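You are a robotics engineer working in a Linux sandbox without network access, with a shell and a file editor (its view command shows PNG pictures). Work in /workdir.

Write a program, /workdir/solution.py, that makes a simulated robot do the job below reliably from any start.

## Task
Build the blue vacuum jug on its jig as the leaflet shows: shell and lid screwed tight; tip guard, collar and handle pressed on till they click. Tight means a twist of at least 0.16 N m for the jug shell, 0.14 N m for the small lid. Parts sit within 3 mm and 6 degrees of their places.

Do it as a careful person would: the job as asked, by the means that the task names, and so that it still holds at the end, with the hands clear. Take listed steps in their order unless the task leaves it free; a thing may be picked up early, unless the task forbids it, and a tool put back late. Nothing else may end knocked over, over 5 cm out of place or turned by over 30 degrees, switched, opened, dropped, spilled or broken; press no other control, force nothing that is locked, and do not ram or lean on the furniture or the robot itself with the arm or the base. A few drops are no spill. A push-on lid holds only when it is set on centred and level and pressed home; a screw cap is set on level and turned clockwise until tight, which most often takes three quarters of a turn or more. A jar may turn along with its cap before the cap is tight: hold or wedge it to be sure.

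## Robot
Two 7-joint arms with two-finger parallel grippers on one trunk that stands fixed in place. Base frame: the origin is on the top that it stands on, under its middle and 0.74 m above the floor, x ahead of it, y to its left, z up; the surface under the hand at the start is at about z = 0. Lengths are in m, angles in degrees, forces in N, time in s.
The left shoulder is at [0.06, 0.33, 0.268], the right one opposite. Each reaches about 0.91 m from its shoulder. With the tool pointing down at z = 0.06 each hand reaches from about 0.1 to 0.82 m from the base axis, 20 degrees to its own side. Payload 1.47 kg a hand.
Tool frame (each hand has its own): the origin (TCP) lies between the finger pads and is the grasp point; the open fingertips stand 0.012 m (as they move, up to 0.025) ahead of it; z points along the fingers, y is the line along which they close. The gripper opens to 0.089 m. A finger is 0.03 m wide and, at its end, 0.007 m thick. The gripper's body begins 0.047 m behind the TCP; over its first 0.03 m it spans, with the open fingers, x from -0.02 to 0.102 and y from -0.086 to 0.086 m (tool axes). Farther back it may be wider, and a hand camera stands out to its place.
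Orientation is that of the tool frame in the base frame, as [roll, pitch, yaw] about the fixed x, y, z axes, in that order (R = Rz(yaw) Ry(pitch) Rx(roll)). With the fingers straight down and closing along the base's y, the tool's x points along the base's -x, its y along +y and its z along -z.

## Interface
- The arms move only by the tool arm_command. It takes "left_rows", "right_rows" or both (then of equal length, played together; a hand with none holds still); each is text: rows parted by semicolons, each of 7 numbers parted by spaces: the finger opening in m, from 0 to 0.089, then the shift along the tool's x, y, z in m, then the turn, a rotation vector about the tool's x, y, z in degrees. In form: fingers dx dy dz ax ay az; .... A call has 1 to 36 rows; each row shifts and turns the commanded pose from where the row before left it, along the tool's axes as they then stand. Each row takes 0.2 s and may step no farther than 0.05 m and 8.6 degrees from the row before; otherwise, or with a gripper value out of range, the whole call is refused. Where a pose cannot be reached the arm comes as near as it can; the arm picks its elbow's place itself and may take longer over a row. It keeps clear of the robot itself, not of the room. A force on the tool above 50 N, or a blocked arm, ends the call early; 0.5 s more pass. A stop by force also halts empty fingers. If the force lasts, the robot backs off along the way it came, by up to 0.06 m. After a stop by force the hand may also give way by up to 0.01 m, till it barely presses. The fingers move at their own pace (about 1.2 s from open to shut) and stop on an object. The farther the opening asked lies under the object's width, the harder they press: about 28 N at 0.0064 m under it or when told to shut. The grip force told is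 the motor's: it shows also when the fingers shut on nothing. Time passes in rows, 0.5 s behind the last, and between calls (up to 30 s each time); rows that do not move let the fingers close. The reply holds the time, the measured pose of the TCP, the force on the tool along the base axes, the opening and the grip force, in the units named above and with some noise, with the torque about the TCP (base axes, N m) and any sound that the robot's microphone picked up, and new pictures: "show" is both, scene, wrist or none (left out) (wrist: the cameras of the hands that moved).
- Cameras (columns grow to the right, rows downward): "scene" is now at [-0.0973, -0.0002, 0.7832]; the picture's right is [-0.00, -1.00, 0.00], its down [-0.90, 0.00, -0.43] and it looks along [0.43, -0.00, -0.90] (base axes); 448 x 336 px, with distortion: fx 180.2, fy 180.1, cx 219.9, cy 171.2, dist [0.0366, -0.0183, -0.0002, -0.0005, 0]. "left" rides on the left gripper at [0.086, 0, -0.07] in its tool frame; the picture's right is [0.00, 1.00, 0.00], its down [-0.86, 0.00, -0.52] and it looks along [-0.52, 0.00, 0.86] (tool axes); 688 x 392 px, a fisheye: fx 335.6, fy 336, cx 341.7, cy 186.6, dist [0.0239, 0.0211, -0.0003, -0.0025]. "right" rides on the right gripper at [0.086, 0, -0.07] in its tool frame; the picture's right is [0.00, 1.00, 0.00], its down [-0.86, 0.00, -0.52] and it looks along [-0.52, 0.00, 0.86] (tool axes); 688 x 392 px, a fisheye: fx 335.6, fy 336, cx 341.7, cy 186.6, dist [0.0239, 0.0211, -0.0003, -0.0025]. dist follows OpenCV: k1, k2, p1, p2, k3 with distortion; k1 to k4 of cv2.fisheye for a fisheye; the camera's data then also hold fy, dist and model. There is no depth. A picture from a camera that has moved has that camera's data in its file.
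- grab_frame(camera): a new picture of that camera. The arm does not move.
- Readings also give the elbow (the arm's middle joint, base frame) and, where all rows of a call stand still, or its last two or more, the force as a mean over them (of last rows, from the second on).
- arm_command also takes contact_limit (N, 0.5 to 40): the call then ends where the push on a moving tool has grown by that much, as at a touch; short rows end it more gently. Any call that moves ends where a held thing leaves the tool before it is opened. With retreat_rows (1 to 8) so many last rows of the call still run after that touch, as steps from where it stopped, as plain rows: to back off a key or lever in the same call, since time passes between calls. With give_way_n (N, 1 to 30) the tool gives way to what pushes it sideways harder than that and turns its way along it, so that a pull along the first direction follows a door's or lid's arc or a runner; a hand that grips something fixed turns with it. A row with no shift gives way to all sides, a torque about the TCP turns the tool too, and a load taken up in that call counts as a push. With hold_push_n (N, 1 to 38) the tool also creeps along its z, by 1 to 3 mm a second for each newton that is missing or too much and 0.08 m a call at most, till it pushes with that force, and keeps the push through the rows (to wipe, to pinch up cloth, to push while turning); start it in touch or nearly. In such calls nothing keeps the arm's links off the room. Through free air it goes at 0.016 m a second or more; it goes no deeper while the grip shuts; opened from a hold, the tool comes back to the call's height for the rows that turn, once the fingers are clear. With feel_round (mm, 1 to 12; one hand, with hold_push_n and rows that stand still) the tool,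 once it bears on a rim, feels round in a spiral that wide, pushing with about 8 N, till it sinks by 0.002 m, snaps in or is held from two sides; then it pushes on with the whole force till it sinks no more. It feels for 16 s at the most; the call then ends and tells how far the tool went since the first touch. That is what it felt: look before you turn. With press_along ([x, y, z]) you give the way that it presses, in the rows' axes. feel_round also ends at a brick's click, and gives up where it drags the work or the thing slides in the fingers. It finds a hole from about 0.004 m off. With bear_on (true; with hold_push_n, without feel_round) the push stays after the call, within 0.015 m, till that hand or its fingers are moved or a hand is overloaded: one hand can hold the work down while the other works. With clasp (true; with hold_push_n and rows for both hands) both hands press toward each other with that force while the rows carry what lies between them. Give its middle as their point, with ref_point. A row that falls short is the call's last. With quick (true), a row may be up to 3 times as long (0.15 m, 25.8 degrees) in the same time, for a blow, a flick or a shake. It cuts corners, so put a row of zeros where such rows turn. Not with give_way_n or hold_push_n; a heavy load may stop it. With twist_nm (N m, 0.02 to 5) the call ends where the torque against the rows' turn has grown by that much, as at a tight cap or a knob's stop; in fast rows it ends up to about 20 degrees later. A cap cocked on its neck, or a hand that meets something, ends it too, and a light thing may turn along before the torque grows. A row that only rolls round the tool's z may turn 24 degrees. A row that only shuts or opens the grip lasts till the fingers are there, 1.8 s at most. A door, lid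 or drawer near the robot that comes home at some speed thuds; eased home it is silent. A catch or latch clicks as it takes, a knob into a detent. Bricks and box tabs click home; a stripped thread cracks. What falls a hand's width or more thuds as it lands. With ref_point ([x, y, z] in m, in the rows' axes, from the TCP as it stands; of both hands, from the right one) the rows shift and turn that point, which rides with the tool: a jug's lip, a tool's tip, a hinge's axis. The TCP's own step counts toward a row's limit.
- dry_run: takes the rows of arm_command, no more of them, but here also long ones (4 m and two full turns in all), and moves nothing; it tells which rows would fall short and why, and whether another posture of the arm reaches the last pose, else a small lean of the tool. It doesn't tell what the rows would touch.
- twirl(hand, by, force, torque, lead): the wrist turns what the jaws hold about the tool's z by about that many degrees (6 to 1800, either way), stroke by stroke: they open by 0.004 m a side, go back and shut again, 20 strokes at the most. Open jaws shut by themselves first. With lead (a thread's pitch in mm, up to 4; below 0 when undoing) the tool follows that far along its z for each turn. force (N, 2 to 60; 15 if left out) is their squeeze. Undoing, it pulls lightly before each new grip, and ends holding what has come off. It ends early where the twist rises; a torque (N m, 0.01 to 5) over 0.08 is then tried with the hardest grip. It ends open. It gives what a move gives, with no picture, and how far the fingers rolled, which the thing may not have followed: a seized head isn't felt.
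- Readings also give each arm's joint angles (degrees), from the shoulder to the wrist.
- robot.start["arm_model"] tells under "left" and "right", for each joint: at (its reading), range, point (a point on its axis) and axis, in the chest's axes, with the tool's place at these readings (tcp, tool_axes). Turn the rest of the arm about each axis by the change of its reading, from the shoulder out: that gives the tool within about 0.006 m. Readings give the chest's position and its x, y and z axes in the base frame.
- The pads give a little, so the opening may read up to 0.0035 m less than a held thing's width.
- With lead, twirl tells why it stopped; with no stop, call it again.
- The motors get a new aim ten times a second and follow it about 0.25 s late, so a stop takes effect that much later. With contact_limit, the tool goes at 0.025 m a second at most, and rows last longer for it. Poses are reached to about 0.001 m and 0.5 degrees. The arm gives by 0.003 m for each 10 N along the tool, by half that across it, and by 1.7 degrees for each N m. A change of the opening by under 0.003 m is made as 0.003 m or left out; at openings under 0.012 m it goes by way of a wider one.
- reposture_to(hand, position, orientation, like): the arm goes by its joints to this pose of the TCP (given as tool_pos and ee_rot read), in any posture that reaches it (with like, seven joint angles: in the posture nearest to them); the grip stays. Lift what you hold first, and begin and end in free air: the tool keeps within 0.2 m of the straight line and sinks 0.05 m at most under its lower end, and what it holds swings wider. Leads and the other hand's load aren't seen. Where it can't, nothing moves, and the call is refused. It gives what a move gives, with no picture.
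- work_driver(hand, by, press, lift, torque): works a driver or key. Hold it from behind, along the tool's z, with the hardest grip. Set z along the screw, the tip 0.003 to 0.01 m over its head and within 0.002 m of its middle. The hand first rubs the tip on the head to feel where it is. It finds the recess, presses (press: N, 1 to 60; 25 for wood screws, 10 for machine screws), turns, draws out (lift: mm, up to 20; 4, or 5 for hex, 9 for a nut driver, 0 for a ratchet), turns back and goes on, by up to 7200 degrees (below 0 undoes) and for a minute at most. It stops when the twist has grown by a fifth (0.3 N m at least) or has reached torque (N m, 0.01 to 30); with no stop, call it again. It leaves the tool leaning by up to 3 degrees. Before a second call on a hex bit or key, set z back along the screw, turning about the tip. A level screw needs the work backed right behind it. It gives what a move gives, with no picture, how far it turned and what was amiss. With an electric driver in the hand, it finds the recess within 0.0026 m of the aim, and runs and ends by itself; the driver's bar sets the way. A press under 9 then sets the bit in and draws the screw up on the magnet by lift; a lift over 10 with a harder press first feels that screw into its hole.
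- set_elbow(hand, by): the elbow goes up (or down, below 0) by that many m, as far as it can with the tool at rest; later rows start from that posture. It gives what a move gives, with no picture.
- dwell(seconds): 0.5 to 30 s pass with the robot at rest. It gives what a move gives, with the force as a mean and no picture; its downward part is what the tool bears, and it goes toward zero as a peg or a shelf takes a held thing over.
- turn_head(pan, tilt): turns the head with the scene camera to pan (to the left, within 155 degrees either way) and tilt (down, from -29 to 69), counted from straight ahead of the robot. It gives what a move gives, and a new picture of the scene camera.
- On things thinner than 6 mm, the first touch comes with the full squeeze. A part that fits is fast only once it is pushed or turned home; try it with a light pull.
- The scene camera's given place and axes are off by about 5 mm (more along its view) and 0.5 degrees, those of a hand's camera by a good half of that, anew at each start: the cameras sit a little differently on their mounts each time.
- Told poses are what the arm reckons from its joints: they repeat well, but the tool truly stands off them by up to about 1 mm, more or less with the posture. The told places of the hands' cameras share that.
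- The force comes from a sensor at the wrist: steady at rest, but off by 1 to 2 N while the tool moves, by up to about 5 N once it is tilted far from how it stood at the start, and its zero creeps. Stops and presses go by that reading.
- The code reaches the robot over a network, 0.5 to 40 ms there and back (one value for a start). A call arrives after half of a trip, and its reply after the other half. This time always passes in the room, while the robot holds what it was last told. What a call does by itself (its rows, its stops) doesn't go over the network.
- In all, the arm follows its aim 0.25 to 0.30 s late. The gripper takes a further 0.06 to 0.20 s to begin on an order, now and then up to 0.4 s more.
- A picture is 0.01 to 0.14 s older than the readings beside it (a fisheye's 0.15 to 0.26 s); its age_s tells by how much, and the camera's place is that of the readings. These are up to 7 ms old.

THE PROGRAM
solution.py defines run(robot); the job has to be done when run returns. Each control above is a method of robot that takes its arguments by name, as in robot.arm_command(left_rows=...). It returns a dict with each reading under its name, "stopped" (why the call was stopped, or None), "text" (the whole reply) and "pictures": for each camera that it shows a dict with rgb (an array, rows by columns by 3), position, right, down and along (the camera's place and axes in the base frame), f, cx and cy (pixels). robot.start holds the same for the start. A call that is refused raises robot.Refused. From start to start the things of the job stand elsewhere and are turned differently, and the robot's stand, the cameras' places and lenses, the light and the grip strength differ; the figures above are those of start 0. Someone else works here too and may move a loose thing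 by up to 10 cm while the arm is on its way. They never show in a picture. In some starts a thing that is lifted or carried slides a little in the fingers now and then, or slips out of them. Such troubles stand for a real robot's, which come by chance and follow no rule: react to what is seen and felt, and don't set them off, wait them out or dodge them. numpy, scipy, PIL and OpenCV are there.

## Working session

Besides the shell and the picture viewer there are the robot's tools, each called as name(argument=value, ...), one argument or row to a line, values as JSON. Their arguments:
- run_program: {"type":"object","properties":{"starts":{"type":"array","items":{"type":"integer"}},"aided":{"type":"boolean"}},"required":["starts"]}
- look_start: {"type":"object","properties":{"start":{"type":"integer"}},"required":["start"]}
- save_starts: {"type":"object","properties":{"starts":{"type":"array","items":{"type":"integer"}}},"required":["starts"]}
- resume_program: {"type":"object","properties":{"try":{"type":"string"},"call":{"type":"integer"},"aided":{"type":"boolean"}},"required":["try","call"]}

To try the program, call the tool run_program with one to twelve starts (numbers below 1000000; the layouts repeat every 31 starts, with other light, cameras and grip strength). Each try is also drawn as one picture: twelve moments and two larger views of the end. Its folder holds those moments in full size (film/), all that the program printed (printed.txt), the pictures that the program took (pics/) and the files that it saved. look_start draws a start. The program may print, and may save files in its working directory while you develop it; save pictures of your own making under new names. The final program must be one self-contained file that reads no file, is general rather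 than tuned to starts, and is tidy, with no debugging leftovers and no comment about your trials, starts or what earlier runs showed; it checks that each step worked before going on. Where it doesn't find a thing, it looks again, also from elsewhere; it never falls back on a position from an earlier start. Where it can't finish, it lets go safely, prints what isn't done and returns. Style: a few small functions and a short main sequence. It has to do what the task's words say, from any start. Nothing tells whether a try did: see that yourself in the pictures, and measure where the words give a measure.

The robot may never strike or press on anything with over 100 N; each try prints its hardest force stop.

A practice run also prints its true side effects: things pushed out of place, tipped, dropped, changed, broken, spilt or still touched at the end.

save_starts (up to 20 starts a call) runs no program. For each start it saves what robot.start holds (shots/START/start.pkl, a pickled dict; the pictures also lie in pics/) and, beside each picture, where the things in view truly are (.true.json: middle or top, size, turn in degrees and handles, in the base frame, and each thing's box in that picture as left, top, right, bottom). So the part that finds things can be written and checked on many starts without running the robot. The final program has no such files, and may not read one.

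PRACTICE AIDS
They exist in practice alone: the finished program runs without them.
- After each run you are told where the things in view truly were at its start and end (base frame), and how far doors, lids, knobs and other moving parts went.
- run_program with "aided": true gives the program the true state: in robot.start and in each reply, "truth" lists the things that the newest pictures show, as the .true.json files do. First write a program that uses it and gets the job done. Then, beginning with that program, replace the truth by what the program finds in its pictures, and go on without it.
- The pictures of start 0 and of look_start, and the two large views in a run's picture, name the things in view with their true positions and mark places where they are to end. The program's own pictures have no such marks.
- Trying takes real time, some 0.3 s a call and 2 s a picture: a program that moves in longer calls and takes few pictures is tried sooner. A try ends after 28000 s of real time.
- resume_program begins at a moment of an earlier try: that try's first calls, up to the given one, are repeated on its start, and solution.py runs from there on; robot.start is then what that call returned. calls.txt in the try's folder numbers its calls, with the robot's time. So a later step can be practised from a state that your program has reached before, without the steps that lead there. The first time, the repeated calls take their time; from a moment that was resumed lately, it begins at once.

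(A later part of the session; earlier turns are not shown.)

```bash
cd /workdir && cat src/5_cell.py src/7_work.py
```

```text
# ---------------------------------------------------------------- the work cell

SEARCH_ORDER = [JIG, LEAFLET, SHELL, GASKET, RING, STRAINER, LID, COLLAR, CAP, CUSHION, GUARD, STAND, LINER, CUP]
OVERVIEWS = [(0.30, 0.10), (0.30, -0.10), (0.30, 0.38), (0.30, -0.34), (0.47, 0.36), (0.17, 0.12), (0.47, -0.34),
             (0.36, 0.50), (0.17, -0.14), (0.42, 0.0), (0.55, 0.44), (0.55, -0.44), (0.20, 0.48), (0.20, -0.48)]
HEAD_POLE = cylinder(Pose([-0.01, 0, 0]), 0.06, 0, 0.9)
HALF_BENCH = 0.63


class Cell:
    """The robot with its latest readings, and where the things on its bench are known to be."""

    def __init__(self, robot):
        self.robot, self.readings = robot, dict(robot.start)
        self.arms = [Arm(self, "left"), Arm(self, "right")]
        self.where, self.last = {}, {}
        self.missing = set(SEARCH_ORDER)
        self.built, self.in_work = [], None
        self.heard = ""

    def call(self, name, **arguments):
        reply = getattr(self.robot, name)(**arguments)
        self.readings.update(reply)
        self.heard += "".join(line for line in reply["text"].splitlines() if line.startswith("heard"))
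        return reply

    def pick_out(self, thing):
        """The thing is no longer known to be where it was."""
        if thing in self.where:
            self.last[thing] = self.where.pop(thing)
        return self.last.get(thing)

    def other(self, arm):
        return self.arms[arm is self.arms[0]]

    def solids(self, skip=(), where=None):
        """What an arm has to keep clear of. While things are missing, that is all the space they could fill."""
        solids = [thing.solid(pose) for thing, pose in (where or self.where).items() if thing not in skip]
        edge = HALF_BENCH + (self.where[JIG].p[1] if JIG in self.where else -0.1)
        solids += [HEAD_POLE, lambda points: edge - points[..., 1]]
        if self.missing:
            height = (LEAFLET if LEAFLET in self.missing else SHELL).shape.height + 0.01
            solids.append(lambda points: points[..., 2] - height)
        return solids

    def blinds(self, but):
        return [thing.solid(pose) for thing, pose in self.where.items() if thing is not but]

    def park(self, arm):
        rests = [Pose([x, y * arm.outward, 0.36], tool_down(0)) for x, y in ((0.33, 0.36), (0.38, 0.30))]
        if not any(norm(arm.pose.p - rest.p) < 0.01 or arm.go([[rest]]) for rest in rests):
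            raise Trouble(f"the {arm.side} arm finds no way to its rest")

    def overview(self, spot, views):
        """Add a picture from above that spot to the views, if a hand gets there."""
        arm = self.arms[bool(spot[1] < 0)]
        self.park(self.other(arm))
        for lean in (-31, -15, -45):
            tools = [tool_down(yaw, lean) for yaw in (0, 180)]
            if arm.go([[Pose([*spot, 0] - R @ CAMERA.apply(0.45 * UP), R)] for R in tools]):
                views.append(arm.look())
                for thing in self.where:
                    self.mark(thing, views[-1:])
                return

    def search(self, things, least=2):
        """Look from above one spot after another, the nearest to their last places first, till the things are found."""
        things = [STAND if thing is HANDLE else thing for thing in things]
        for thing in things + [HANDLE] * (STAND in things):
            self.pick_out(thing)
        self.missing |= set(things)
        last, views = self.last.get(things[0]), []
        for spot in sorted(OVERVIEWS, key=lambda spot: norm(last.p[:2] - spot) if len(things) == 1 else 0):
            self.overview(spot, views)
            if len(views) >= least and self.identify(things, views):
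                break
        for arm in self.arms:
            self.park(arm)
        if self.missing & set(things):
            raise Trouble("not found: " + ", ".join(thing.name for thing in things if thing in self.missing))

    def mark(self, thing, views):
        for view in views:
            if thing is LEAFLET:
                view.blinds.append(thing.solid(self.where[thing]))
            elif thing is not CUP:
                view.claim(thing.shape, self.where[thing])

    def hints(self, thing):
        """Places worth a look for a thing that others may hide: the cup under the liner, the leaflet behind the jig."""
        if thing is CUP and LINER in self.where:
            return [Pose(self.where[LINER].p * [1, 1, 0])]
        if thing is LEAFLET and JIG in self.where:
            return [Pose(self.where[JIG].p + [0.19, aside, 0]) for aside in (-0.08, 0, 0.08)]
        return []

    def identify(self, things, views):
        """Enter those of the missing things that the views show; tells whether that was all of them."""
        for thing in [thing for thing in SEARCH_ORDER if thing in things and thing in self.missing]:
            hints = self.hints(thing)
            pose = find(thing, views, hints)
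            if pose and min(norm((thing.middle(pose) - view.pose.p)[:2]) for view in views) > 0.2:
                self.overview(thing.middle(pose)[:2], views)
                pose = find(thing, views, hints)
            if pose:
                self.where[thing] = pose
                self.missing.remove(thing)
                self.mark(thing, views)
            if pose and thing is STAND:
                self.where[HANDLE] = pose.shifted(-3.8 * MM * pose.R[:, 0])
        return self.missing.isdisjoint(things)

    def study_jig(self, arm, stations):
        """Pictures of the jig from the stations, each given as a heading and a height of the tool."""
        self.park(self.other(arm))
        jig, views = self.where[JIG], []
        for yaw, height in stations:
            yaw += heading(jig.p - arm.shoulder)
            for up in (0, 0.03, 0.08):
                if arm.go([[Pose(jig.p + (height + up) * UP, tool_down(yaw + d))] for d in (0, -20, 20)]):
                    views.append(arm.look(self.blinds(JIG)))
                    break
        return views

    def get_ready(self):
        """Find all things, and find out how each hand's camera sits on its mount."""
        for arm in self.arms:
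            arm.rise(0.38 - arm.pose.p[2])
        self.search([LEAFLET, JIG])
        views = {arm: self.study_jig(arm, [(-45, 0.2), (135, 0.2)]) for arm in self.arms}
        for arm in self.arms:
            arm.mount, self.where[JIG] = calibrate(views[arm], self.where[JIG])
        self.search([thing for thing in SEARCH_ORDER if thing is not JIG], least=4)
        for arm in self.arms:
            views[arm] += self.study_jig(arm, [(90, 0.075), (-90, 0.075)])
            arm.mount, self.where[JIG] = calibrate(views[arm], self.where[JIG])
        self.park(self.arms[1])


# ---------------------------------------------------------------- handling

def close_look(cell, arm, part, reach, spins=None):
    """Bring the part's pose up to date from a picture, if it is in sight; tells whether it may still be there."""
    view = arm.look(cell.blinds(part))
    if math.isnan(view.agreement(part.shape, cell.where[part])):
        return True
    pose = view.locate(part, cell.where[part], reach, spins)
    if part is LINER and pose.tilt < 45:
        pose = view.fit(part.shape, pose, np.array([MM, MM, 2 * MM, 1, 1, 0]))
    if not view.agreement(part.shape, pose) > 0.8 * part.least(pose):
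        return False
    on_bench = part is not LINER and abs(pose.p[2]) < 0.003
    cell.where[part] = Pose(pose.p * [1, 1, 0], pose.R) if on_bench else pose
    return True


def take(cell, choices):
    """Go to a part by the first of the plans that works, and lift it. Returns the arm, or None if the part has moved."""
    for arm, load, q in choices:
        arm.fingers(load.hold.opening)
        if arm.travel(q, cell.solids()):
            break
        cell.park(arm)
    else:
        return None
    part, grip, cell.in_work = load.part, load.pose.inverse(), load.part
    planned = cell.where[part] @ grip
    if not close_look(cell, arm, part, 0.010, NEARLY if part is HANDLE else None):
        cell.search([part])
        return None
    tool = cell.where[part] @ grip
    if norm(tool.p - planned.p) > 0.012 or (planned.inverse() @ tool).angle > 12:
        cell.park(arm)
        return None
    arm.move(tool.backed(0.055))
    if arm.move(tool.backed(0.003), step=0.01, contact_limit=8):
        raise Trouble("the fingers met something beside it")
    arm.settle(tool)
    if not close_look(cell, arm, part, 0.003, [0]):
        raise Trouble("it is not between the fingers")
    arm.settle(cell.where[part] @ grip)
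    arm.grasp(load, cell.pick_out(part))
    arm.load.sighting = Sighting(arm.look(cell.blinds(part)), part.shape, arm.load_pose)
    arm.rise(0.016, step=0.004)
    arm.rise(0.044, step=0.011)
    arm.check_grip()
    return arm


def refit_load(arm, view):
    """See how far the part has slid down or swung between the pads since it was taken; tells whether it is seen."""
    edges, tool = arm.load.sighting, arm.pose
    pads = tool.backed(0.006 - finger_reach(arm.width))
    swung = [pads @ Pose(R=turn("y", angle)) @ pads.inverse() @ arm.load_pose for angle in range(-24, 25)]
    drops = np.array([drop * MM / 2 * down for drop in range(-4, 25) for down in (tool.R[:, 2], -UP)])
    play = np.array([0.3 * MM, 0.3 * MM, MM, 0.1, 0.1, 0.1])
    poses = [arm.load_pose, view.fit(edges, arm.load_pose, play, pads),
             view.fit(edges, view.slide(edges, swung, drops), play + [0, 0, 0, 0, 1, 0], pads)]
    shares = np.nan_to_num([view.agreement(edges, pose, 0.1) for pose in poses])
    if max(shares) > 0.35:
        arm.load.pose = tool.inverse() @ poses[np.argmax(shares > max(shares) - 0.12)]
    return max(shares) > 0.35


def aim(arm, pose):
    """The tool's pose that brings the part in the hand to that pose."""
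    return pose @ arm.load.pose.inverse()


def let_go(arm):
    if arm.load:
        arm.release()
    arm.withdraw()


def put_down(cell, arm, spots):
    part = arm.load.part
    way = arm.go(putting(spots, arm.load), {LINER: [CUP], HANDLE: [STAND]}.get(part, []))
    if not way:
        raise Trouble("there is no way to a free place")
    spot = way[1] @ arm.load.pose
    true = refit_load(arm, arm.look()) and (spot.inverse() @ arm.load_pose).angle < 8
    arm.settle(aim(arm, Pose(spot.p + 0.04 * UP, (spot if true else arm.load_pose).R)), arm.load.pose.p)
    arm.rise(-0.025, step=0.01, contact_limit=6)
    height = (lower_in if part is HANDLE and true else lower)(arm, spot, 0.003 if true else 0.02)
    let_go(arm)
    cell.where[part] = spot
    if not true or height > 0.005:
        raise Trouble("it was set down askew")
    cell.in_work = None


def restage(cell, step):
    """Move a part to a better place on the bench; tells whether there was a way to."""
    choices, spots = restage_plans(cell, step)
    arm = choices and take(cell, choices)
    if arm:
        print(f"moving the {step.part.name} to a free place")
        put_down(cell, arm, spots)
        cell.park(arm)
    return bool(choices)


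def line_up(cell, arm, step, seat):
    """The seat, corrected by where a picture shows the part that it is on."""
    view = arm.look()
    if not refit_load(arm, view) or (Pose(R=seat.R.T) @ arm.load_pose).angle > 10:
        raise Trouble("it does not sit in the fingers as it did")
    view.blinds += [step.part.solid(arm.load_pose), *cell.blinds(step.base)]
    known = cell.where[step.base]
    seen = view.fit(step.base.shape, view.locate(step.base, known, 0.003, [0]),
                    np.array([MM, MM, 0, 0, 0, 0]))
    if not view.agreement(step.base.shape, seen, 0.15) > 0.8 * step.base.plain:
        seen = known
    top = step.base.shape.height * UP
    return Pose([*(seen.apply(top) + step.beside * cell.where[JIG].R[:, 1])[:2], seat.p[2]], seat.R)


def put_on(cell, arm, step):
    way = arm.go(seating(cell, step, arm.load), [JIG, *cell.built])
    if not way:
        raise Trouble("there is no way to the jig")
    seat = (way[1] @ arm.load.pose).shifted((step.home - step.touch) * UP)
    arm.check_grip()
    for height in [step.clear + 0.015] + [step.touch + 0.012] * (step.part is SHELL):
        if arm.move(aim(arm, seat.shifted((height - step.home) * UP)), step=0.01, contact_limit=6):
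            raise Trouble("it meets something on its way down")
        seat = line_up(cell, arm, step, seat)
        arm.settle(aim(arm, seat.shifted((height - step.home - 0.008) * UP)), arm.load.pose.p)
    cell.heard = ""
    for action in step.actions:
        action(arm, step, seat)
    let_go(arm)
    cell.where[step.part] = seat
    return seat


def inspect(cell, arm, step, seat):
    """Check by a picture that the part sits where it should."""
    part, view = step.part, arm.look(cell.blinds(step.part))
    keyed = len(part.headings) > 1
    pose = view.locate(part, seat, 0.003, part.headings if part is LID else NEARLY if keyed else [0])
    pose = view.fit(part.shape, pose, np.array([MM, MM, MM, 1, 1, 2 * keyed]))
    share = view.agreement(part.shape, pose, 0.15)
    if not share > 0.8 * part.plain:
        raise Trouble("it is not seen in its place")
    cell.where[part] = Pose([*pose.p[:2], seat.p[2]], pose.R) if part is LINER else seat
    off = seat.inverse() @ pose
    if norm(part.middle(pose) - part.middle(seat)) > 0.003 or off.tilt > 5 or abs(off.yaw) > 6:
        raise Trouble(f"it sits {norm(part.middle(pose) - part.middle(seat)) / MM:.1f} mm and {off.angle:.0f} degrees off")


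def make_room(cell, step):
    """Move the parts that would be out of reach at their turn, while they can still be reached."""
    for later in STEPS[STEPS.index(step) + 1:]:
        for _ in range(3):
            if seat_plans(cell, later, 1) or not restage(cell, later):
                break


def fetch(cell, step):
    for _ in range(6):
        choices = seat_plans(cell, step)
        arm = choices and take(cell, choices)
        if arm:
            return arm
        if not choices and not restage(cell, step):
            raise Trouble("no arm can reach it")
    raise Trouble("it does not stay where it is")


def clear_hand(cell, arm):
    """Get a hand empty and out of the way after a trouble."""
    if arm.holds():
        step = STEP_OF[arm.load.part]
        arm.rise(max(0.03, step.clear + 0.02 - arm.load_pose.p[2]), step=0.01, contact_limit=10)
        put_down(cell, arm, goals(cell, step, upright=True))
    elif arm.load:
        cell.last[arm.load.part] = arm.load_pose
    if arm.load or arm.room(arm.joints[None], cell.solids())[0] < 0.02:
        let_go(arm)
    cell.park(arm)


def tidy_up(cell):
    """Clear both hands, and find the parts whose places are in doubt."""
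    for arm in sorted(cell.arms, key=lambda arm: not arm.load):
        clear_hand(cell, arm)
    cell.pick_out(cell.in_work)
    for step in STEPS:
        if step.part not in cell.where:
            cell.search([step.part])


def install(cell, step):
    for _ in range(6):
        try:
            tidy_up(cell)
            make_room(cell, step)
            arm = fetch(cell, step)
            inspect(cell, arm, step, put_on(cell, arm, step))
            cell.built.append(step.part)
            cell.in_work = None
            return
        except Trouble as trouble:
            print(f"{(cell.in_work or step.part).name}: {trouble}")
    raise Trouble(f"the {step.part.name} does not go on")


def stand_down(cell):
    """Leave both hands empty and clear of the work."""
    for arm in sorted(cell.arms, key=lambda arm: not arm.load):
        try:
            clear_hand(cell, arm)
        except Trouble as trouble:
            print(f"the {arm.side} hand is not clear: {trouble}")


def run(robot):
    cell = Cell(robot)
    try:
        cell.get_ready()
        for step in STEPS:
            install(cell, step)
    except Trouble as trouble:
        print(f"giving up: {trouble}")
    stand_down(cell)
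    left = [step.part.name for step in STEPS if step.part not in cell.built]
    print("not done: " + ", ".join(left) if left else "the jug is built")
```

```bash
cd /workdir && cat src/6_steps.py; cat dev/harness.py dev/wrapper.py dev/res.sh dev/lg.sh dev/lc.sh dev/sub.py dev/lk.py dev/st.py
```

```text
# ---------------------------------------------------------------- the leaflet's steps

TIGHT = 0.32


@dataclass(eq=False)
class Hold:
    """A way to grip a part, in its own frame: the fingertips go down to `tips`, where it is `width` wide."""
    tips: float
    width: float
    squeeze: float = 0.007
    along: float = 0.0
    aside: float = 0.0
    yaws: tuple = range(0, 360, 20)
    leans: tuple = (0, 20, -20, 35, -35, -50)

    @property
    def opening(self):
        return min(OPEN, self.width + 0.013)

    def tool(self, yaw, lean, aside=0.0):
        """The tool's pose on the part. A leaning pad holds it near its lowest corner."""
        R = tool_down(yaw, lean)
        corner = 0.015 * np.sign(lean) * R[:, 0]
        beyond = (corner + 0.012 * R[:, 2]) * [1, 1, 0] * (0.6 if abs(lean) < 40 else 1)
        place = [self.along, 0, self.tips] + aside * R[:, 1] + beyond
        return Pose(place - corner - finger_reach(self.width) * R[:, 2], R)

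    def loads(self, part, leans):
        hand = hand_balls(self.width)[PADS:]
        tools = [self.tool(*way) for way in itertools.product(self.yaws, leans, {self.aside, -self.aside})]
        return [Load(part, self, tool.inverse()) for tool in tools
                if (part.shape.distance(tool.apply(hand[:, :3])) > hand[:, 3]).all()]


def lower(arm, pose, depth):
    """Lower the load gently, to `depth` under that pose at most; returns how far above the pose it came to bear."""
    height = math.inf
    while 0.003 < arm.load_pose.p[2] - pose.p[2] < height - 0.001 or height == math.inf:
        height = arm.load_pose.p[2] - pose.p[2]
        arm.rise(-height - depth, step=0.003, contact_limit=4)
    arm.check_grip()
    return arm.load_pose.p[2] - pose.p[2]


def lower_in(arm, pose, depth):
    """Lower the load to that pose; where it bears too high, lift it and try again a little aside."""
    above, heights = arm.aimed, []
    for aside in sorted(square(0.002, MM), key=norm)[:21]:
        if heights:
            arm.rise(above.p[2] - arm.aimed.p[2])
            arm.move(above.shifted(aside))
        heights.append(lower(arm, pose, depth))
        if heights[-1] < max(0.0045, max(heights) - 0.005):
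            return heights[-1]
    raise Trouble(f"it stays {min(heights) / MM:.0f} mm too high")


def set_on(arm, step, seat):
    lower_in(arm, seat.shifted((step.touch - step.home) * UP), step.touch - step.home + MM)


def stir_on(arm, step, seat):
    """A ring swings between the pads where it catches, so it is led down over the rim in small circles."""
    lower(arm, seat.shifted((step.touch - step.home) * UP), 0)
    centre, rounds = arm.aimed, np.tile(circle(1.5 * MM, 0, 6), (6, 1))[:35]
    arm.follow([centre.shifted(aside - 0.2 * MM * k * UP) for k, aside in enumerate([*rounds, np.zeros(3)])])
    lower(arm, seat, MM)


def drop_onto_hexagon(arm, step, seat):
    """Turn the cap under a light push till its socket takes the jig's hexagon."""
    for _ in range(2):
        if arm.load_pose.p[2] > step.home + 2.5 * MM:
            arm.twist(seat.p, 66, rate=3, hold_push_n=5, twist_nm=0.12)
            arm.ease()
    if arm.load_pose.p[2] > step.home + 2.5 * MM:
        raise Trouble("it does not drop onto the hexagon")


def clicks(arm, sink):
    """Push harder and harder till there is a click, or till the hand has sunk that far without one."""
    try:
        arm.press(43, lambda sunk: "snap" in arm.cell.heard or sunk > sink)
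    except Trouble:
        if "snap" not in arm.cell.heard:  # the jolt of a click may trip the force stop
            raise
    return "snap" in arm.cell.heard


def touch_top(arm, step, seat):
    """Let go of the part and set the fingertips on its top."""
    opening, along = step.pushed_by
    top = Pose(seat.apply([along, 0, step.part.shape.height + finger_reach(opening)]), tool_down(arm.pose.yaw))
    arm.release()
    arm.rise(top.p[2] + 0.016 - arm.pose.p[2], step=0.006)
    arm.fingers(opening)
    arm.settle(top.shifted(0.014 * UP))
    arm.rise(-0.015, step=0.004, contact_limit=4)
    return top


def press_top(arm, step, seat):
    touch_top(arm, step, seat)
    if not clicks(arm, 0.005):
        raise Trouble("it does not click")


def press(arm, step, seat):
    """Push the part home in the grip. Where it slides in the fingers instead, push on its top."""
    if not clicks(arm, 0.003):
        press_top(arm, step, seat)


def tamp(arm, step, seat):
    """A soft ring slides in the light grip where it drags, so it is pushed down from above."""
    touch_top(arm, step, seat)
    arm.press(10, lambda sunk: sunk > 0.012)


def screw(arm, step, seat):
    """Turn it clockwise by half turns till it is tight, then ease the jug back to the middle of the jig's play."""
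    for _ in range(7):
        slack = arm.reading("moment")[2]
        stiff = arm.twist(seat.p, np.clip(110 - arm.wound, 12, 180), hold_push_n=5, twist_nm=0.1)
        while stiff and abs(arm.reading("moment")[2] - slack) < TIGHT and arm.wound < 150:
            arm.twist(seat.p, 2, hold_push_n=5)
        if abs(arm.reading("moment")[2] - slack) >= TIGHT:
            if arm.load_pose.p[2] > step.home + 2 * MM:
                raise Trouble("it is stiff before it is down")
            arm.wait(5, hold_push_n=1)
            arm.move(arm.aimed.spun(7, seat.p).shifted(1.5 * MM * UP))
            return
        arm.ease()
        regrip(arm, step, seat)
    raise Trouble("it does not get tight")


def regrip(arm, step, seat):
    """Let go, turn the hand back by half a turn above the part, and grip it again."""
    pose = Pose([*seat.p[:2], arm.load_pose.p[2]], turn("z", arm.load_pose.yaw))
    load = Load(step.part, step.hold, step.hold.tool(arm.pose.yaw + 180 - pose.yaw, 0).inverse())
    arm.release()
    arm.rise(0.024)
    arm.twist(arm.aimed.p, -180, rate=15)
    arm.settle(pose @ load.pose.inverse())
    arm.grasp(load, pose)


@dataclass(eq=False)
class Step:
    """How a part goes on. Its underside is clear of the jug above `clear`, first bears on it at `touch` and ends at
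    `home`. It is lined up with `base`, held with one of the `leans` and brought home by the `actions`. `spare` is
    a second hold, good only for moving it about the bench. `pushed_by` is the opening of the fingers that push on its
    top, and where along it they do."""
    part: Thing
    hold: Hold
    clear: float
    touch: float
    home: float
    base: Thing
    actions: tuple = (set_on,)
    leans: tuple = (0,)
    beside: float = 0.0
    headings: tuple = range(0, 360, 30)
    spare: Hold = None
    pushed_by: tuple = (0.0, 0.0)

    def seats(self, jig):
        return [jig @ Pose([0, self.beside, self.home], turn("z", yaw)) for yaw in self.headings]


BESIDE_LUGS = (-40, -20, 0, 20, 40, 140, 160, 180, 200, 220)
NECK_LEANS = (0, 20, -20, 45, -45, 70, -70, 90, -90)
STEPS = [
    Step(CAP, Hold(0.0125, 0.0796), 0.018, 0.017, 0.012, JIG, (set_on, drop_onto_hexagon)),
    Step(GUARD, Hold(0.004, 0.0148), 0.032, 0.023, 0.0225, CAP, (set_on, press)),
    Step(CUSHION, Hold(0.003, 0.0348, squeeze=0.0018), 0.034, 0.0345, 0.022, CAP, (stir_on, tamp),
         pushed_by=(0.019, 0)),
    Step(LINER, Hold(0.122, 0.038, leans=NECK_LEANS), 0.034, 0.026, 0.026, CAP, leans=NECK_LEANS,
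         spare=Hold(0.040, 0.0696, leans=(90, -90, 75, -75))),
    Step(GASKET, Hold(0.005, 0.008, squeeze=0.005, aside=0.0175, leans=(20, -20, 35, -35)), 0.162, 0.154, 0.1535,
         LINER, leans=(20, -20)),
    Step(SHELL, Hold(0.124, 0.0508, leans=NECK_LEANS), 0.165, 0.029, 0.024, JIG, (set_on, screw),
         spare=Hold(0.082, 0.083, leans=(90, -90))),
    Step(RING, Hold(0, 0.0608), 0.165, 0.163, 0.144, SHELL, (stir_on,)),
    Step(COLLAR, Hold(0.018, 0.058, yaws=BESIDE_LUGS), 0.165, 0.150, 0.149, SHELL, (set_on, press), headings=[-90],
         pushed_by=(0.046, 0)),
    Step(HANDLE, Hold(0.1055, 0.0149, along=0.010, yaws=(0, 180), leans=(0,)), 0.081, 0.068, 0.068, COLLAR,
         (set_on, press_top), beside=0.0572, headings=[-90], pushed_by=(0, 0.009)),
    Step(STRAINER, Hold(0.037, 0.041), 0.185, 0.1465, 0.129, COLLAR),
    Step(LID, Hold(0.017, 0.059, yaws=BESIDE_LUGS), 0.185, 0.1763, 0.1723, COLLAR, (set_on, screw), headings=[-90]),
]
STEP_OF = {step.part: step for step in STEPS}


# ---------------------------------------------------------------- planning

def taking(tool):
    return [tool.backed(0.06), tool, tool.shifted(0.06 * UP)]


def seating(cell, step, load):
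    """Ways to bring the load onto the jug: from above, to the first touch, and on through a first turn."""
    ways = []
    for seat in step.seats(cell.where[JIG]):
        above, down = (seat.shifted((z - step.home) * UP) @ load.pose.inverse() for z in (step.clear + 0.04, step.touch))
        ways.append([above, down] + [down.spun(-a, seat.p) for a in (25, 50, 75) if step.part in (CAP, SHELL, LID)])
    return ways


def putting(spots, load):
    """Ways to set the load down on one of the spots, turned any way."""
    return [taking(spot.spun(yaw, load.part.middle(spot)) @ load.pose.inverse())[::-1]
            for spot in spots for yaw in range(0, 360, 360 if load.part is HANDLE else 30)]


def plans(cell, loads, onward, skip=(), where=None, count=5):
    """(arm, load, posture) for the best ways to take a part such that one of the ways `onward(load)` is open."""
    part, hold = loads[0].part, loads[0].hold
    tools = [(where or cell.where)[part] @ load.pose.inverse() for load in loads]
    loads, ways = [load for load, tool in zip(loads, tools) if tool.tilt > 115], [taking(t) for t in tools if t.tilt > 115]
    near = cell.solids([part, STAND] if part is HANDLE else [part], where)
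    picks = [(cost, arm, index, q) for arm in cell.arms if ways for cost, index, q in arm.options(ways, near, hold.opening)]
    found, tried = [], set()
    for cost, arm, index, q in sorted(picks, key=lambda pick: pick[0]):
        if (arm, index) in tried or len(found) == count or len(tried) == 40:
            continue
        tried.add((arm, index))
        rest = arm.options(onward(loads[index]), cell.solids([part, *skip], where), hold.opening, loads[index])
        if rest and arm.route(q, cell.solids((), where)):
            found.append((cost + rest[0][0] - loads[index].pose.tilt / 30, arm, loads[index], q))
    return [plan[1:] for plan in sorted(found, key=lambda plan: plan[0])]


def seat_plans(cell, step, count=5, lying_at=None):
    """Plans to take the part straight to the jug, for when all steps before it are done."""
    before = {earlier.part: earlier.seats(cell.where[JIG])[0] for earlier in STEPS[:STEPS.index(step)]}
    where = {**cell.where, **before, step.part: lying_at or cell.where[step.part]}
    return plans(cell, step.hold.loads(step.part, step.leans), lambda load: seating(cell, step, load), [JIG, *before],
                 where, count)


def free_places(cell, part):
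    """Places on the bench, first those where the hand has the most room."""
    places = bench_grid([(0.16, 0.5), (-0.5, 0.55)], 0, 0.02).reshape(-1, 3)
    solids = cell.solids([part]) + [cylinder(cell.where[JIG], 0.09, 0, 0.2)]
    solids += [cylinder(Pose(arm.shoulder), 0.11, -0.3, 0) for arm in cell.arms]
    room = np.min([solid(places) for solid in solids], 0)
    scores = np.minimum(room, 0.14) - 0.08 * norm(places - cell.where[JIG].p)
    scores[room < part.shape.radius + 0.02] = -1
    while scores.max() > -1:
        place = places[scores.argmax()]
        scores[norm(places - place) < 0.10] = -1
        yield place


def goals(cell, step, upright):
    """Poses in which to set a part down, upright or lying. The liner stands safely in its cup alone."""
    part = step.part
    if upright and part is LINER:
        return [cell.where[CUP].shifted(4.5 * MM * UP)]
    if part is HANDLE:
        return [cell.last[HANDLE]] if HANDLE in cell.last else []
    rest = Pose() if upright else part.tumbled[0][0]
    spots = (Pose(place - part.middle(rest) * [1, 1, 0]) @ rest for place in free_places(cell, part))
    return list(itertools.islice((spot for spot in spots if not upright or seat_plans(cell, step, 1, spot)), 5))


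def restage_plans(cell, step):
    """Plans to move a part to a better place, upright if that can be done, else lying, and the poses to aim for."""
    lies = cell.where[step.part].tilt > 45
    for hold, upright in [(step.hold, True), (step.hold, False), (step.spare, False)][:3 if lies else 1]:
        spots = goals(cell, step, upright)
        found = spots and hold and plans(cell, hold.loads(step.part, hold.leans), lambda load: putting(spots, load),
                                         [CUP] * (upright and step.part is LINER))
        if found:
            return found, spots
    return [], []
"""dev wrapper: logs calls, keeps pictures and states"""
import sys,os,pickle,time,traceback,functools
sys.path.insert(0,'/workdir/dev')
import jug
from jug import *
np.set_printoptions(precision=4,suppress=True,linewidth=200)
HAND=['left']; T0=time.time(); N=[0]; PICS=[]; TRUTH={}
NM={CAP:'small base cap',GUARD:'tip guard',CUSHION:'rubber cushion',LINER:'glass liner',GASKET:'neck gasket',SHELL:'jug shell',RING:'trim ring',COLLAR:'spout collar',STRAINER:'short strainer',LID:'small lid',HANDLE:'jug handle'}
ALL={t.name:t for t in [*SEARCH_ORDER,HANDLE]}
def log(*a): print(f'{N[0]:3d} {time.time()-T0:4.0f}s',*a,file=open('log.txt','a'))
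TROUBLES=[]
def _print(*a):
    log('PRINT',*a); print(*a)
    if 'moving' not in a[0] and 'giving' not in a[0] and ':' in a[0]: TROUBLES.append(a[0])
    if 'not found' in a[0] or TROUBLES.count(a[0])>=3 or len(TROUBLES)>8: raise SystemError('dev abort')
jug.print=_print
def fmt(p): return 'None' if p is None else f'{(p.p*1000).round(1)} t{p.tilt:.1f} y{p.yaw:.1f}'
def vs(th,p):
    t=TRUTH.get(NM.get(th))
    if t is None or p is None: return ''
    c=np.array(t['centre']); m=th.middle(p)
    if th is HANDLE: m=p.apply([0,0,0.0645])
    return f"| err {((m-c)*1000).round(1)} truth t{t['tilt']} y{t['yaw']}"
_call=Cell.call
def call(s,name,**kw):
    try: r=_call(s,name,**kw)
    except s.robot.Refused as e: log('   REFUSED',name,kw.get('position'),np.round(kw.get('like',0)),e); raise
    N[0]+=1
    h=HAND[0]=kw.get('hand') or ('left' if 'left_rows' in kw else 'right' if 'right_rows' in kw else HAND[0])
    extra=[l for l in r['text'].split('\n') if not l.startswith(('t:','left','right','chest','head','stops so'))]
    rows=kw.get(h+'_rows','')
    log('   .',name[:3],h[0],rows.count(';')+1,{k:v for k,v in kw.items() if not k.endswith('rows') and k not in('like','position','orientation','hand')} or '',r.get('t'),r.get(h+'_tool_pos'),r.get(h+'_ee_rot'),'q7',r[h+'_joint angles'][6],'F',r.get(h+'_force'),'M',r.get(h+'_moment'),'w',r.get(h+'_grip_width'),r.get(h+'_gripper_force'),extra or '')
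    if r.get('pictures'):
        TRUTH.clear(); TRUTH.update({t['name']:t for t in r.get('truth') or []})
        p=dict(r['pictures'][h]); p['rgb']=cv2.imencode('.png',p['rgb'])[1]; a=s.arms[h=='right']
        os.makedirs('looks',exist_ok=True)
        pickle.dump(dict(pic=p,truth=dict(TRUTH),side=h,width=a.width,tool=a.pose,mount=a.mount,where={k.name:v for k,v in s.where.items()},load=a.load and (a.load.part.name,a.load.pose,a.load.sighting),by=sys._getframe(4).f_code.co_name),open(f'looks/{N[0]:04d}.pkl','wb'))
    return r
Cell.call=call
SHARES=[]
_ag=View.agreement
def ag(s,*a,**k):
    r=_ag(s,*a,**k); SHARES.append(round(float(r),2)); return r
View.agreement=ag
def wrap_(owner,name,after):
    f=getattr(owner,name)
    @functools.wraps(f)
    def g(*a,**k):
        SHARES.clear(); t=time.time()
        try: r=f(*a,**k)
        except Trouble as e: log(name,'TROUBLE',e,SHARES[-4:]); raise
        log(name,after(r,*a,**k)); return r
    setattr(owner,name,g)
wrap_(jug,'find',lambda r,th,v,h=():f'{th.name} n={len(v)} {fmt(r)} {[(round(float(d[0]),2),round(float(d[1]),2)) for d in jug.DEBUG]}' if hasattr(jug,'DEBUG') else f'{th.name} n={len(v)} {fmt(r)}')
wrap_(jug,'calibrate',lambda r,v,j:f'n={len(v)} {fmt(r[0])} jig {fmt(r[1])} {SHARES[-4:]}')
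wrap_(jug,'close_look',lambda r,c,a,p,*x:f'{p.name} {r} {SHARES} {fmt(c.where.get(p))} {vs(p,c.where.get(p))}')
_rl=jug.refit_load
def rl(arm,view):
    b=arm.load.pose; SHARES.clear()
    try: return _rl(arm,view)
    finally:
        pt=arm.load.part; log('refit',pt.name,SHARES,'moved',((pt.middle(arm.load.pose)-pt.middle(b))*1000).round(1),Rotation.from_matrix(arm.load.pose.R@b.R.T).as_rotvec(degrees=True).round(1),vs(pt,arm.load_pose))
jug.refit_load=rl
wrap_(jug,'line_up',lambda r,c,a,s,seat:f'{SHARES[-1:]} {fmt(r)} shift {((r.p-seat.p)*1000).round(1)}')
wrap_(jug,'lower',lambda r,a,*x,**k:f'{r*1000:.1f}')
_fit=View.fit; LAST=[None]
def fit(s,*a,**k): LAST[0]=_fit(s,*a,**k); return LAST[0]
View.fit=fit
wrap_(jug,'inspect',lambda r,c,a,s,seat:f'{s.part.name} {SHARES} {fmt(seat.inverse()@LAST[0])} {vs(s.part,LAST[0])}')
wrap_(jug,'restage',lambda r,c,s:f'{s.part.name} {r} {fmt(c.where.get(s.part))}')
_take=jug.take
def take(c,ch):
    a,l,q=ch[0]; log('take',l.part.name,a.side,'lean',round(180-l.pose.tilt),q.round()); return _take(c,ch)
jug.take=take
def state(c): return dict(where={k.name:v for k,v in c.where.items()},built=[t.name for t in c.built],mounts=[a.mount for a in c.arms],n=N[0],model=c.robot.start['arm_model'],chest=c.robot.start['chest position'])
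_install=jug.install
def install(c,step):
    log('=== STEP',step.part.name); pickle.dump(state(c),open(f'state_{N[0]}.pkl','wb'))
    return _install(c,step)
jug.install=install
class RB:
    def __init__(s,robot,S): s._r=robot; s.start={**robot.start,'arm_model':S['model'],'chest position':S['chest']}
    def __getattr__(s,n): return getattr(s._r,n)
def resume(robot,path):
    S=pickle.load(open(path,'rb')); N[0]=S['n']
    def ready(c):
        c.where={ALL[k]:v for k,v in S['where'].items()}; c.built=[ALL[k] for k in S['built']]; c.missing=set()
        for a,m in zip(c.arms,S['mounts']): a.mount=m; a.opening=a.width
    Cell.get_ready=ready; inst=jug.install
    jug.install=lambda c,s: None if s.part in c.built else inst(c,s)
    go(RB(robot,S))
def go(robot):
    try: jug.run(robot)
    except Exception as e: log(traceback.format_exc()); print('EXC',repr(e)[:200])
    log('END')
import sys; sys.path.insert(0,'/workdir/dev')
import harness
def run(robot): harness.go(robot)
#!/bin/sh
# usage: res.sh run call -> writes solution.py that resumes from this state
cat > /workdir/solution.py <<F
import sys; sys.path.insert(0,'/workdir/dev')
import harness
def run(robot): harness.resume(robot,'/workdir/runs/$1/state_$2.pkl')
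F
#!/bin/sh
# usage: lg.sh run [from-step-pattern]  -> non-call lines of the log
f=$(ls -d /workdir/runs/$1*|head -1)/log.txt
grep -v "^ *[0-9]* *[0-9]*s  *\. " $f | grep -v "s find \|^    \|^  File\|calibrate" | cut -c1-${2:-200}
#!/bin/sh
# usage: lc.sh run from to  -> compact log between call numbers
f=$(ls -d /workdir/runs/$1*|head -1)/log.txt
awk -v a=$2 -v b=$3 '$1+0>=a && $1+0<=b && $2 ~ /s$/' $f | sed -E "s/ +[0-9]+s +\. / /; s/'//g; s/contact_limit/cl/; s/hold_push_n/hp/; s/give_way_n/gw/; s/\{show: wrist\}/LOOK/; s/, /,/g; s/stopped in row [0-9]+ \([a-z]+ hand\): //; s/the force on the tool changed.*/TOUCH/; s/; the commanded.*//; s/q7 /q/; s/ +/ /g" | cut -c1-${4:-190}
def sub(f,a,b):
    f=f if '/' in f else [p for p in __import__('glob').glob('/workdir/src/'+f+'*')][0]
    s=open(f).read(); assert s.count(a)==1,(f,a,s.count(a)); open(f,'w').write(s.replace(a,b))
"""view the looks saved by the harness"""
import sys,pickle,glob,os
sys.path.insert(0,'/workdir/dev')
import jug
from jug import *
import base
np.set_printoptions(precision=4,suppress=True,linewidth=170)
ALL={t.name:t for t in [*SEARCH_ORDER,HANDLE]}
def load(run,n):
    d=glob.glob(f'/workdir/runs/{run}*')[0]
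    L=pickle.load(open(f'{d}/looks/{n:04d}.pkl','rb')); p=dict(L['pic']); p['rgb']=cv2.imdecode(p['rgb'],1)
    V=View(p,L['mount'],[hand_shape(L['width']).at(L['tool'])]); V.rgb=p['rgb']; V.L=L; V.tool=L['tool']; return V
def overlay(V,shape,pose,n=450,pad=1.15,gain=1.3,dots=True):
    pts,nr=V.trace(*V.outline(shape,pose)[:2]); allp=V.project(pose.apply(shape.edges(pose.inverse().apply(V.pose.p))[0]))
    lo,hi=allp.min(0),allp.max(0); m=(lo+hi)/2; s=n/((hi-lo).max()*pad+6)
    im=cv2.warpAffine(V.rgb,np.array([[s,0,n/2-s*m[0]],[0,s,n/2-s*m[1]]]),(n,n),flags=cv2.INTER_CUBIC); im=(255*(im/255.)**(1/gain)).astype(np.uint8)
    if len(pts) and dots:
        o=V.match(pts,nr,1.5)
        for p,k in zip((pts-m)*s+n/2,o): cv2.circle(im,(int(round(p[0])),int(round(p[1]))),1,(0,255,0) if abs(k)<1 else (255,0,255),-1)
    return im
def show(ims,n=3,f='m1'): base.save(f'/workdir/{f}.png',base.grid(ims,n))
def tpose(V,name,th):
    t=V.L['truth'][name]; return Pose(np.array(t['centre'])-th.shape.height/2*UP)
"""rebuild a Cell from a harness state"""
from lk import *
class FR:
    class Refused(Exception): pass
    def __init__(s,S): s.start={**pickle.load(open('/workdir/shots/0/start.pkl','rb')),'arm_model':S['model'],'chest position':S['chest']}
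def setq(a,q,w=None):
    a.cell.readings[a.side+'_joint angles']=list(q); p,R=(x[0] for x in a.chain.forward(np.array([q],float))[:2])
    a.cell.readings[a.side+'_tool_pos']=p; a.cell.readings[a.side+'_ee_rot']=Rotation.from_matrix(R).as_euler('xyz',degrees=True); a.aimed=a.pose
    if w: a.cell.readings[a.side+'_grip_width']=w
def cellof(run,n):
    S=pickle.load(open(glob.glob(f'/workdir/runs/{run}*')[0]+f'/state_{n}.pkl','rb'))
    c=Cell(FR(S)); c.where={ALL[k]:v for k,v in S['where'].items()}; c.built=[ALL[k] for k in S['built']]; c.missing=set()
    for a,m in zip(c.arms,S['mounts']):
        a.mount=m; setq(a,a.chain.solve([Pose([0.33,0.36*a.outward,0.36],tool_down(0))],POSTURES[:1],50)[0][0])
    return c
def P(p,r): return Pose(p,turn('xyz',r))
```

```bash
cd /workdir/runs && grep -l "left the tool" */log.txt | while read f; do echo "== $f"; n=$(grep "left the tool" $f | grep " \. " | head -1 | awk '{print $1}'); r=$(dirname $f); grep " take " $f | awk -v n=$n '$1+0<=n' | tail -1 | cut -c1-80; sh ../dev/lc.sh $r $((n-6)) $n 150 | grep -v "refit\|close_look\|line_up\|PRINT"| cut -c1-130; done 2>/dev/null | tail -90
```

```text
== 009_start10/log.txt
== 010_start22/log.txt
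== glass liner
== 018_start4/log.txt
== 021_start4/log.txt
== 022_start4/log.txt
== 029_start4/log.txt
== 045_start101/log.txt
233  398s take shell right lean 0 [-28. -19.   0. 140.   0.  59.  -8.]
238 arm r 6 {cl: 8} 423.6 [0.3784,-0.5019,0.1497] [180.0,0.0,-19.9] q-8.2 F [-0.1,0.1,-0.6] M [0.0,-0.01,0.0] w 0.0636 0.0 
239 arm r 1 424.3 [0.3785,-0.502,0.1469] [180.0,0.0,-19.9] q-8.2 F [0.2,-0.3,-0.5] M [0.05,0.03,0.0] w 0.0636 0.2 
240 arm r 1 LOOK 425.1 [0.3785,-0.502,0.147] [180.0,-0.1,-19.9] q-8.2 F [0.1,-0.3,-0.5] M [0.06,0.02,0.0] w 0.0636 0.0 
241 arm r 1 425.9 [0.3785,-0.502,0.147] [180.0,0.0,-19.9] q-8.2 F [0.2,-0.3,-0.5] M [0.05,0.02,0.0] w 0.0636 0.2 
242 arm r 2 428.0 [0.3786,-0.5009,0.1469] [180.0,-0.1,-19.9] q-8.1 F [0.2,-0.7,-0.4] M [0.11,0.04,0.01] w 0.05 16.4 
243 arm r 4 429.4 [0.3786,-0.501,0.1627] [180.0,-0.1,-19.8] q-8.1 F [0.2,-0.2,-0.9] M [0.08,0.01,0.0] w 0.05 0.1 
244 arm r 4 430.0 [0.3792,-0.5014,0.1748] [180.0,-0.2,-19.8] q-8.1 F [0.1,0.2,-0.4] M [-0.03,0.01,0.0] w 0.0435 0.1 [the held thin
244 412s Traceback (most recent call last):
244 412s END
== 047_start101/log.txt
418  719s take trim ring left lean 0 [-21.  -5.   0. 150.  -0.  35.  -1.]
424 arm l 1 772.1 [0.3996,0.4588,0.0217] [179.9,0.0,20.0] q-1.4 F [0.5,0.4,0.1] M [-0.08,0.06,-0.01] w 0.0732 0.1 
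425 arm l 1 LOOK 772.9 [0.3996,0.4588,0.0218] [179.9,0.0,20.0] q-1.4 F [0.5,0.3,0.2] M [-0.07,0.06,-0.01] w 0.0732 0.0 
426 arm l 1 773.7 [0.3996,0.4588,0.0218] [179.9,0.0,20.0] q-1.4 F [0.4,0.4,0.1] M [-0.07,0.05,-0.01] w 0.0732 0.1 
427 arm l 2 775.8 [0.3998,0.4586,0.0226] [179.9,0.0,20.0] q-1.3 F [0.5,0.6,0.1] M [-0.1,0.05,-0.02] w 0.0596 16.4 
428 arm l 5 777.3 [0.3994,0.4586,0.0386] [-180.0,0.0,20.0] q-1.1 F [0.5,0.4,-0.1] M [-0.08,0.06,-0.02] w 0.0596 16.5 
429 arm l 4 778.7 [0.3993,0.4587,0.0822] [-180.0,0.0,20.0] q-0.6 F [0.2,0.4,-0.1] M [-0.07,0.02,-0.01] w 0.0596 16.4 
430 rep l 1 781.1 [0.286,0.0136,0.2257] [-179.6,0.2,-68.5] q-13.9 F [0.3,0.5,-0.1] M [-0.09,0.02,-0.01] w 0.0519 0.1 [stopped (lef
== 052_start107/log.txt
107  287s take lid right lean 35 [ 66. -11.   0. 155.  -2.  72.  -2.]
114 arm r 1 LOOK 264.5 [0.1279,-0.1978,0.0424] [-180.0,35.2,68.5] q-1.8 F [0.2,0.2,0.2] M [-0.08,0.02,0.03] w 0.072 0.1 
115 arm r 1 265.4 [0.1278,-0.1989,0.0424] [-180.0,35.2,68.5] q-1.8 F [0.0,0.3,0.1] M [-0.09,-0.01,0.04] w 0.072 0.0 
116 arm r 2 267.2 [0.1279,-0.1988,0.0425] [-179.9,35.2,68.5] q-1.9 F [0.0,0.2,0.5] M [-0.07,0.01,0.04] w 0.0588 21.7 
117 arm r 1 LOOK 268.0 [0.1279,-0.1988,0.0425] [-179.9,35.2,68.5] q-1.9 F [0.0,0.2,0.3] M [-0.09,0.0,0.04] w 0.0588 22.0 
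118 arm r 4 269.4 [0.1275,-0.1983,0.0588] [-179.9,35.1,68.5] q-2.0 F [0.1,0.1,-0.2] M [-0.05,0.01,0.03] w 0.0588 21.5 
119 arm r 4 270.7 [0.1278,-0.1984,0.1032] [-179.9,35.1,68.5] q-2.7 F [0.3,0.2,-0.4] M [-0.09,0.03,0.01] w 0.0588 21.5 
120 rep r 1 273.0 [0.4367,-0.3038,0.2062] [179.7,35.1,-0.6] q2.9 F [1.1,-3.6,0.6] M [0.18,-0.02,-0.16] w 0.052 0.1 [heard: thud,st
120 309s restage TROUBLE the right arm was stopped on its way: stopped (right hand): the held thing left the tool
== 056_start111/log.txt
421  928s take trim ring right lean 0 [ 14.  -5.   0. 151.  -0.  35. -26.]
429 arm r 1 LOOK 712.8 [0.4078,-0.2426,0.0202] [179.9,0.0,39.8] q-24.8 F [0.6,0.2,0.0] M [-0.05,0.08,0.0] w 0.0736 0.1 
430 arm r 1 713.7 [0.4078,-0.2426,0.0202] [179.9,0.0,39.8] q-24.8 F [0.5,0.2,0.0] M [-0.05,0.08,0.01] w 0.0736 0.0 
431 arm r 2 715.9 [0.4084,-0.2428,0.0214] [180.0,0.0,39.9] q-25.1 F [-0.4,1.8,2.9] M [-0.08,0.09,-0.01] w 0.0596 26.9 
432 arm r 1 LOOK 716.6 [0.4084,-0.2428,0.0214] [180.0,0.0,39.9] q-25.1 F [-0.2,1.6,2.9] M [-0.05,0.11,0.0] w 0.0596 27.0 
433 arm r 4 718.1 [0.408,-0.2434,0.0364] [180.0,0.0,39.9] q-25.6 F [0.9,0.2,-0.3] M [-0.06,0.12,-0.01] w 0.0596 26.9 
434 arm r 5 719.7 [0.4073,-0.2431,0.0806] [180.0,0.0,39.9] q-26.4 F [0.3,0.2,-0.5] M [-0.06,0.04,-0.01] w 0.0596 26.9 
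435 rep r 1 721.4 [0.4769,-0.2434,0.2] [180.0,-0.1,39.9] q-28.5 F [0.2,0.3,-0.3] M [-0.07,0.04,-0.01] w 0.0532 0.0 [heard: thud,st
== 058_start124/log.txt
189  476s take tip guard left lean 0 [ 69.  -6.   0. 149.  -0.  36. -11.]
201 arm l 1 LOOK 358.2 [0.1898,-0.0081,0.0294] [-179.9,0.1,-79.8] q-9.5 F [0.0,0.1,0.2] M [-0.01,0.0,0.01] w 0.0148 20.9 
202 arm l 4 359.6 [0.1896,-0.0076,0.0447] [-179.9,0.1,-79.8] q-10.3 F [0.1,0.2,0.1] M [-0.04,0.02,0.0] w 0.0148 20.7 
203 arm l 4 360.9 [0.1897,-0.0072,0.0892] [-179.9,0.1,-79.8] q-12.0 F [0.2,0.2,0.0] M [-0.02,0.02,0.01] w 0.0148 21.3 
204 rep l 1 362.3 [0.2799,-0.0916,0.1014] [-179.9,0.2,-50.2] q12.6 F [0.0,0.2,0.0] M [-0.03,0.01,0.0] w 0.0148 21.3 
205 arm l 3 {cl: 6} 363.9 [0.2804,-0.0913,0.0761] [180.0,0.1,-50.3] q12.6 F [0.1,0.2,0.2] M [-0.01,0.01,0.01] w 0.0148 20.7 
206 arm l 1 LOOK 364.7 [0.2804,-0.0912,0.076] [180.0,0.2,-50.3] q12.6 F [0.0,0.1,0.2] M [-0.01,0.0,0.01] w 0.0148 21.5 
207 arm l 1 366.2 [0.281,-0.0897,0.0679] [179.9,0.1,-50.4] q12.2 F [-0.1,0.2,0.2] M [-0.02,-0.01,0.01] w 0.0081 0.0 [the held thin
== 058_start128/log.txt
234  553s take liner left lean 20 [  6. -26.   0. 144.   2.  82.   5.]
240 arm l 1 387.8 [0.2802,0.2969,0.1492] [-179.8,19.9,0.0] q5.2 F [1.0,0.0,0.2] M [-0.01,0.12,0.0] w 0.0513 0.0 
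241 arm l 1 LOOK 388.5 [0.2799,0.297,0.1491] [-179.8,19.9,0.0] q5.2 F [0.8,0.3,0.1] M [-0.05,0.1,0.01] w 0.0513 0.0 
242 arm l 1 389.5 [0.281,0.2969,0.1501] [-179.8,19.8,0.0] q5.2 F [0.7,0.1,-0.1] M [-0.03,0.11,0.01] w 0.0513 0.1 
243 arm l 2 391.5 [0.281,0.2969,0.15] [-179.8,19.9,0.0] q5.2 F [0.6,0.2,0.2] M [-0.03,0.09,0.01] w 0.038 27.1 
244 arm l 1 LOOK 392.2 [0.281,0.2969,0.15] [-179.8,19.9,0.0] q5.2 F [0.6,0.3,0.3] M [-0.04,0.09,0.01] w 0.038 27.4 
245 arm l 5 393.8 [0.2805,0.2969,0.1661] [-179.8,19.8,0.0] q5.3 F [0.5,0.3,-1.4] M [-0.04,0.09,0.01] w 0.038 27.3 
246 arm l 4 395.1 [0.2804,0.2969,0.2097] [-179.8,19.6,0.0] q5.5 F [0.7,0.1,-0.1] M [-0.01,0.1,-0.01] w 0.0304 0.0 [the held thing 
```

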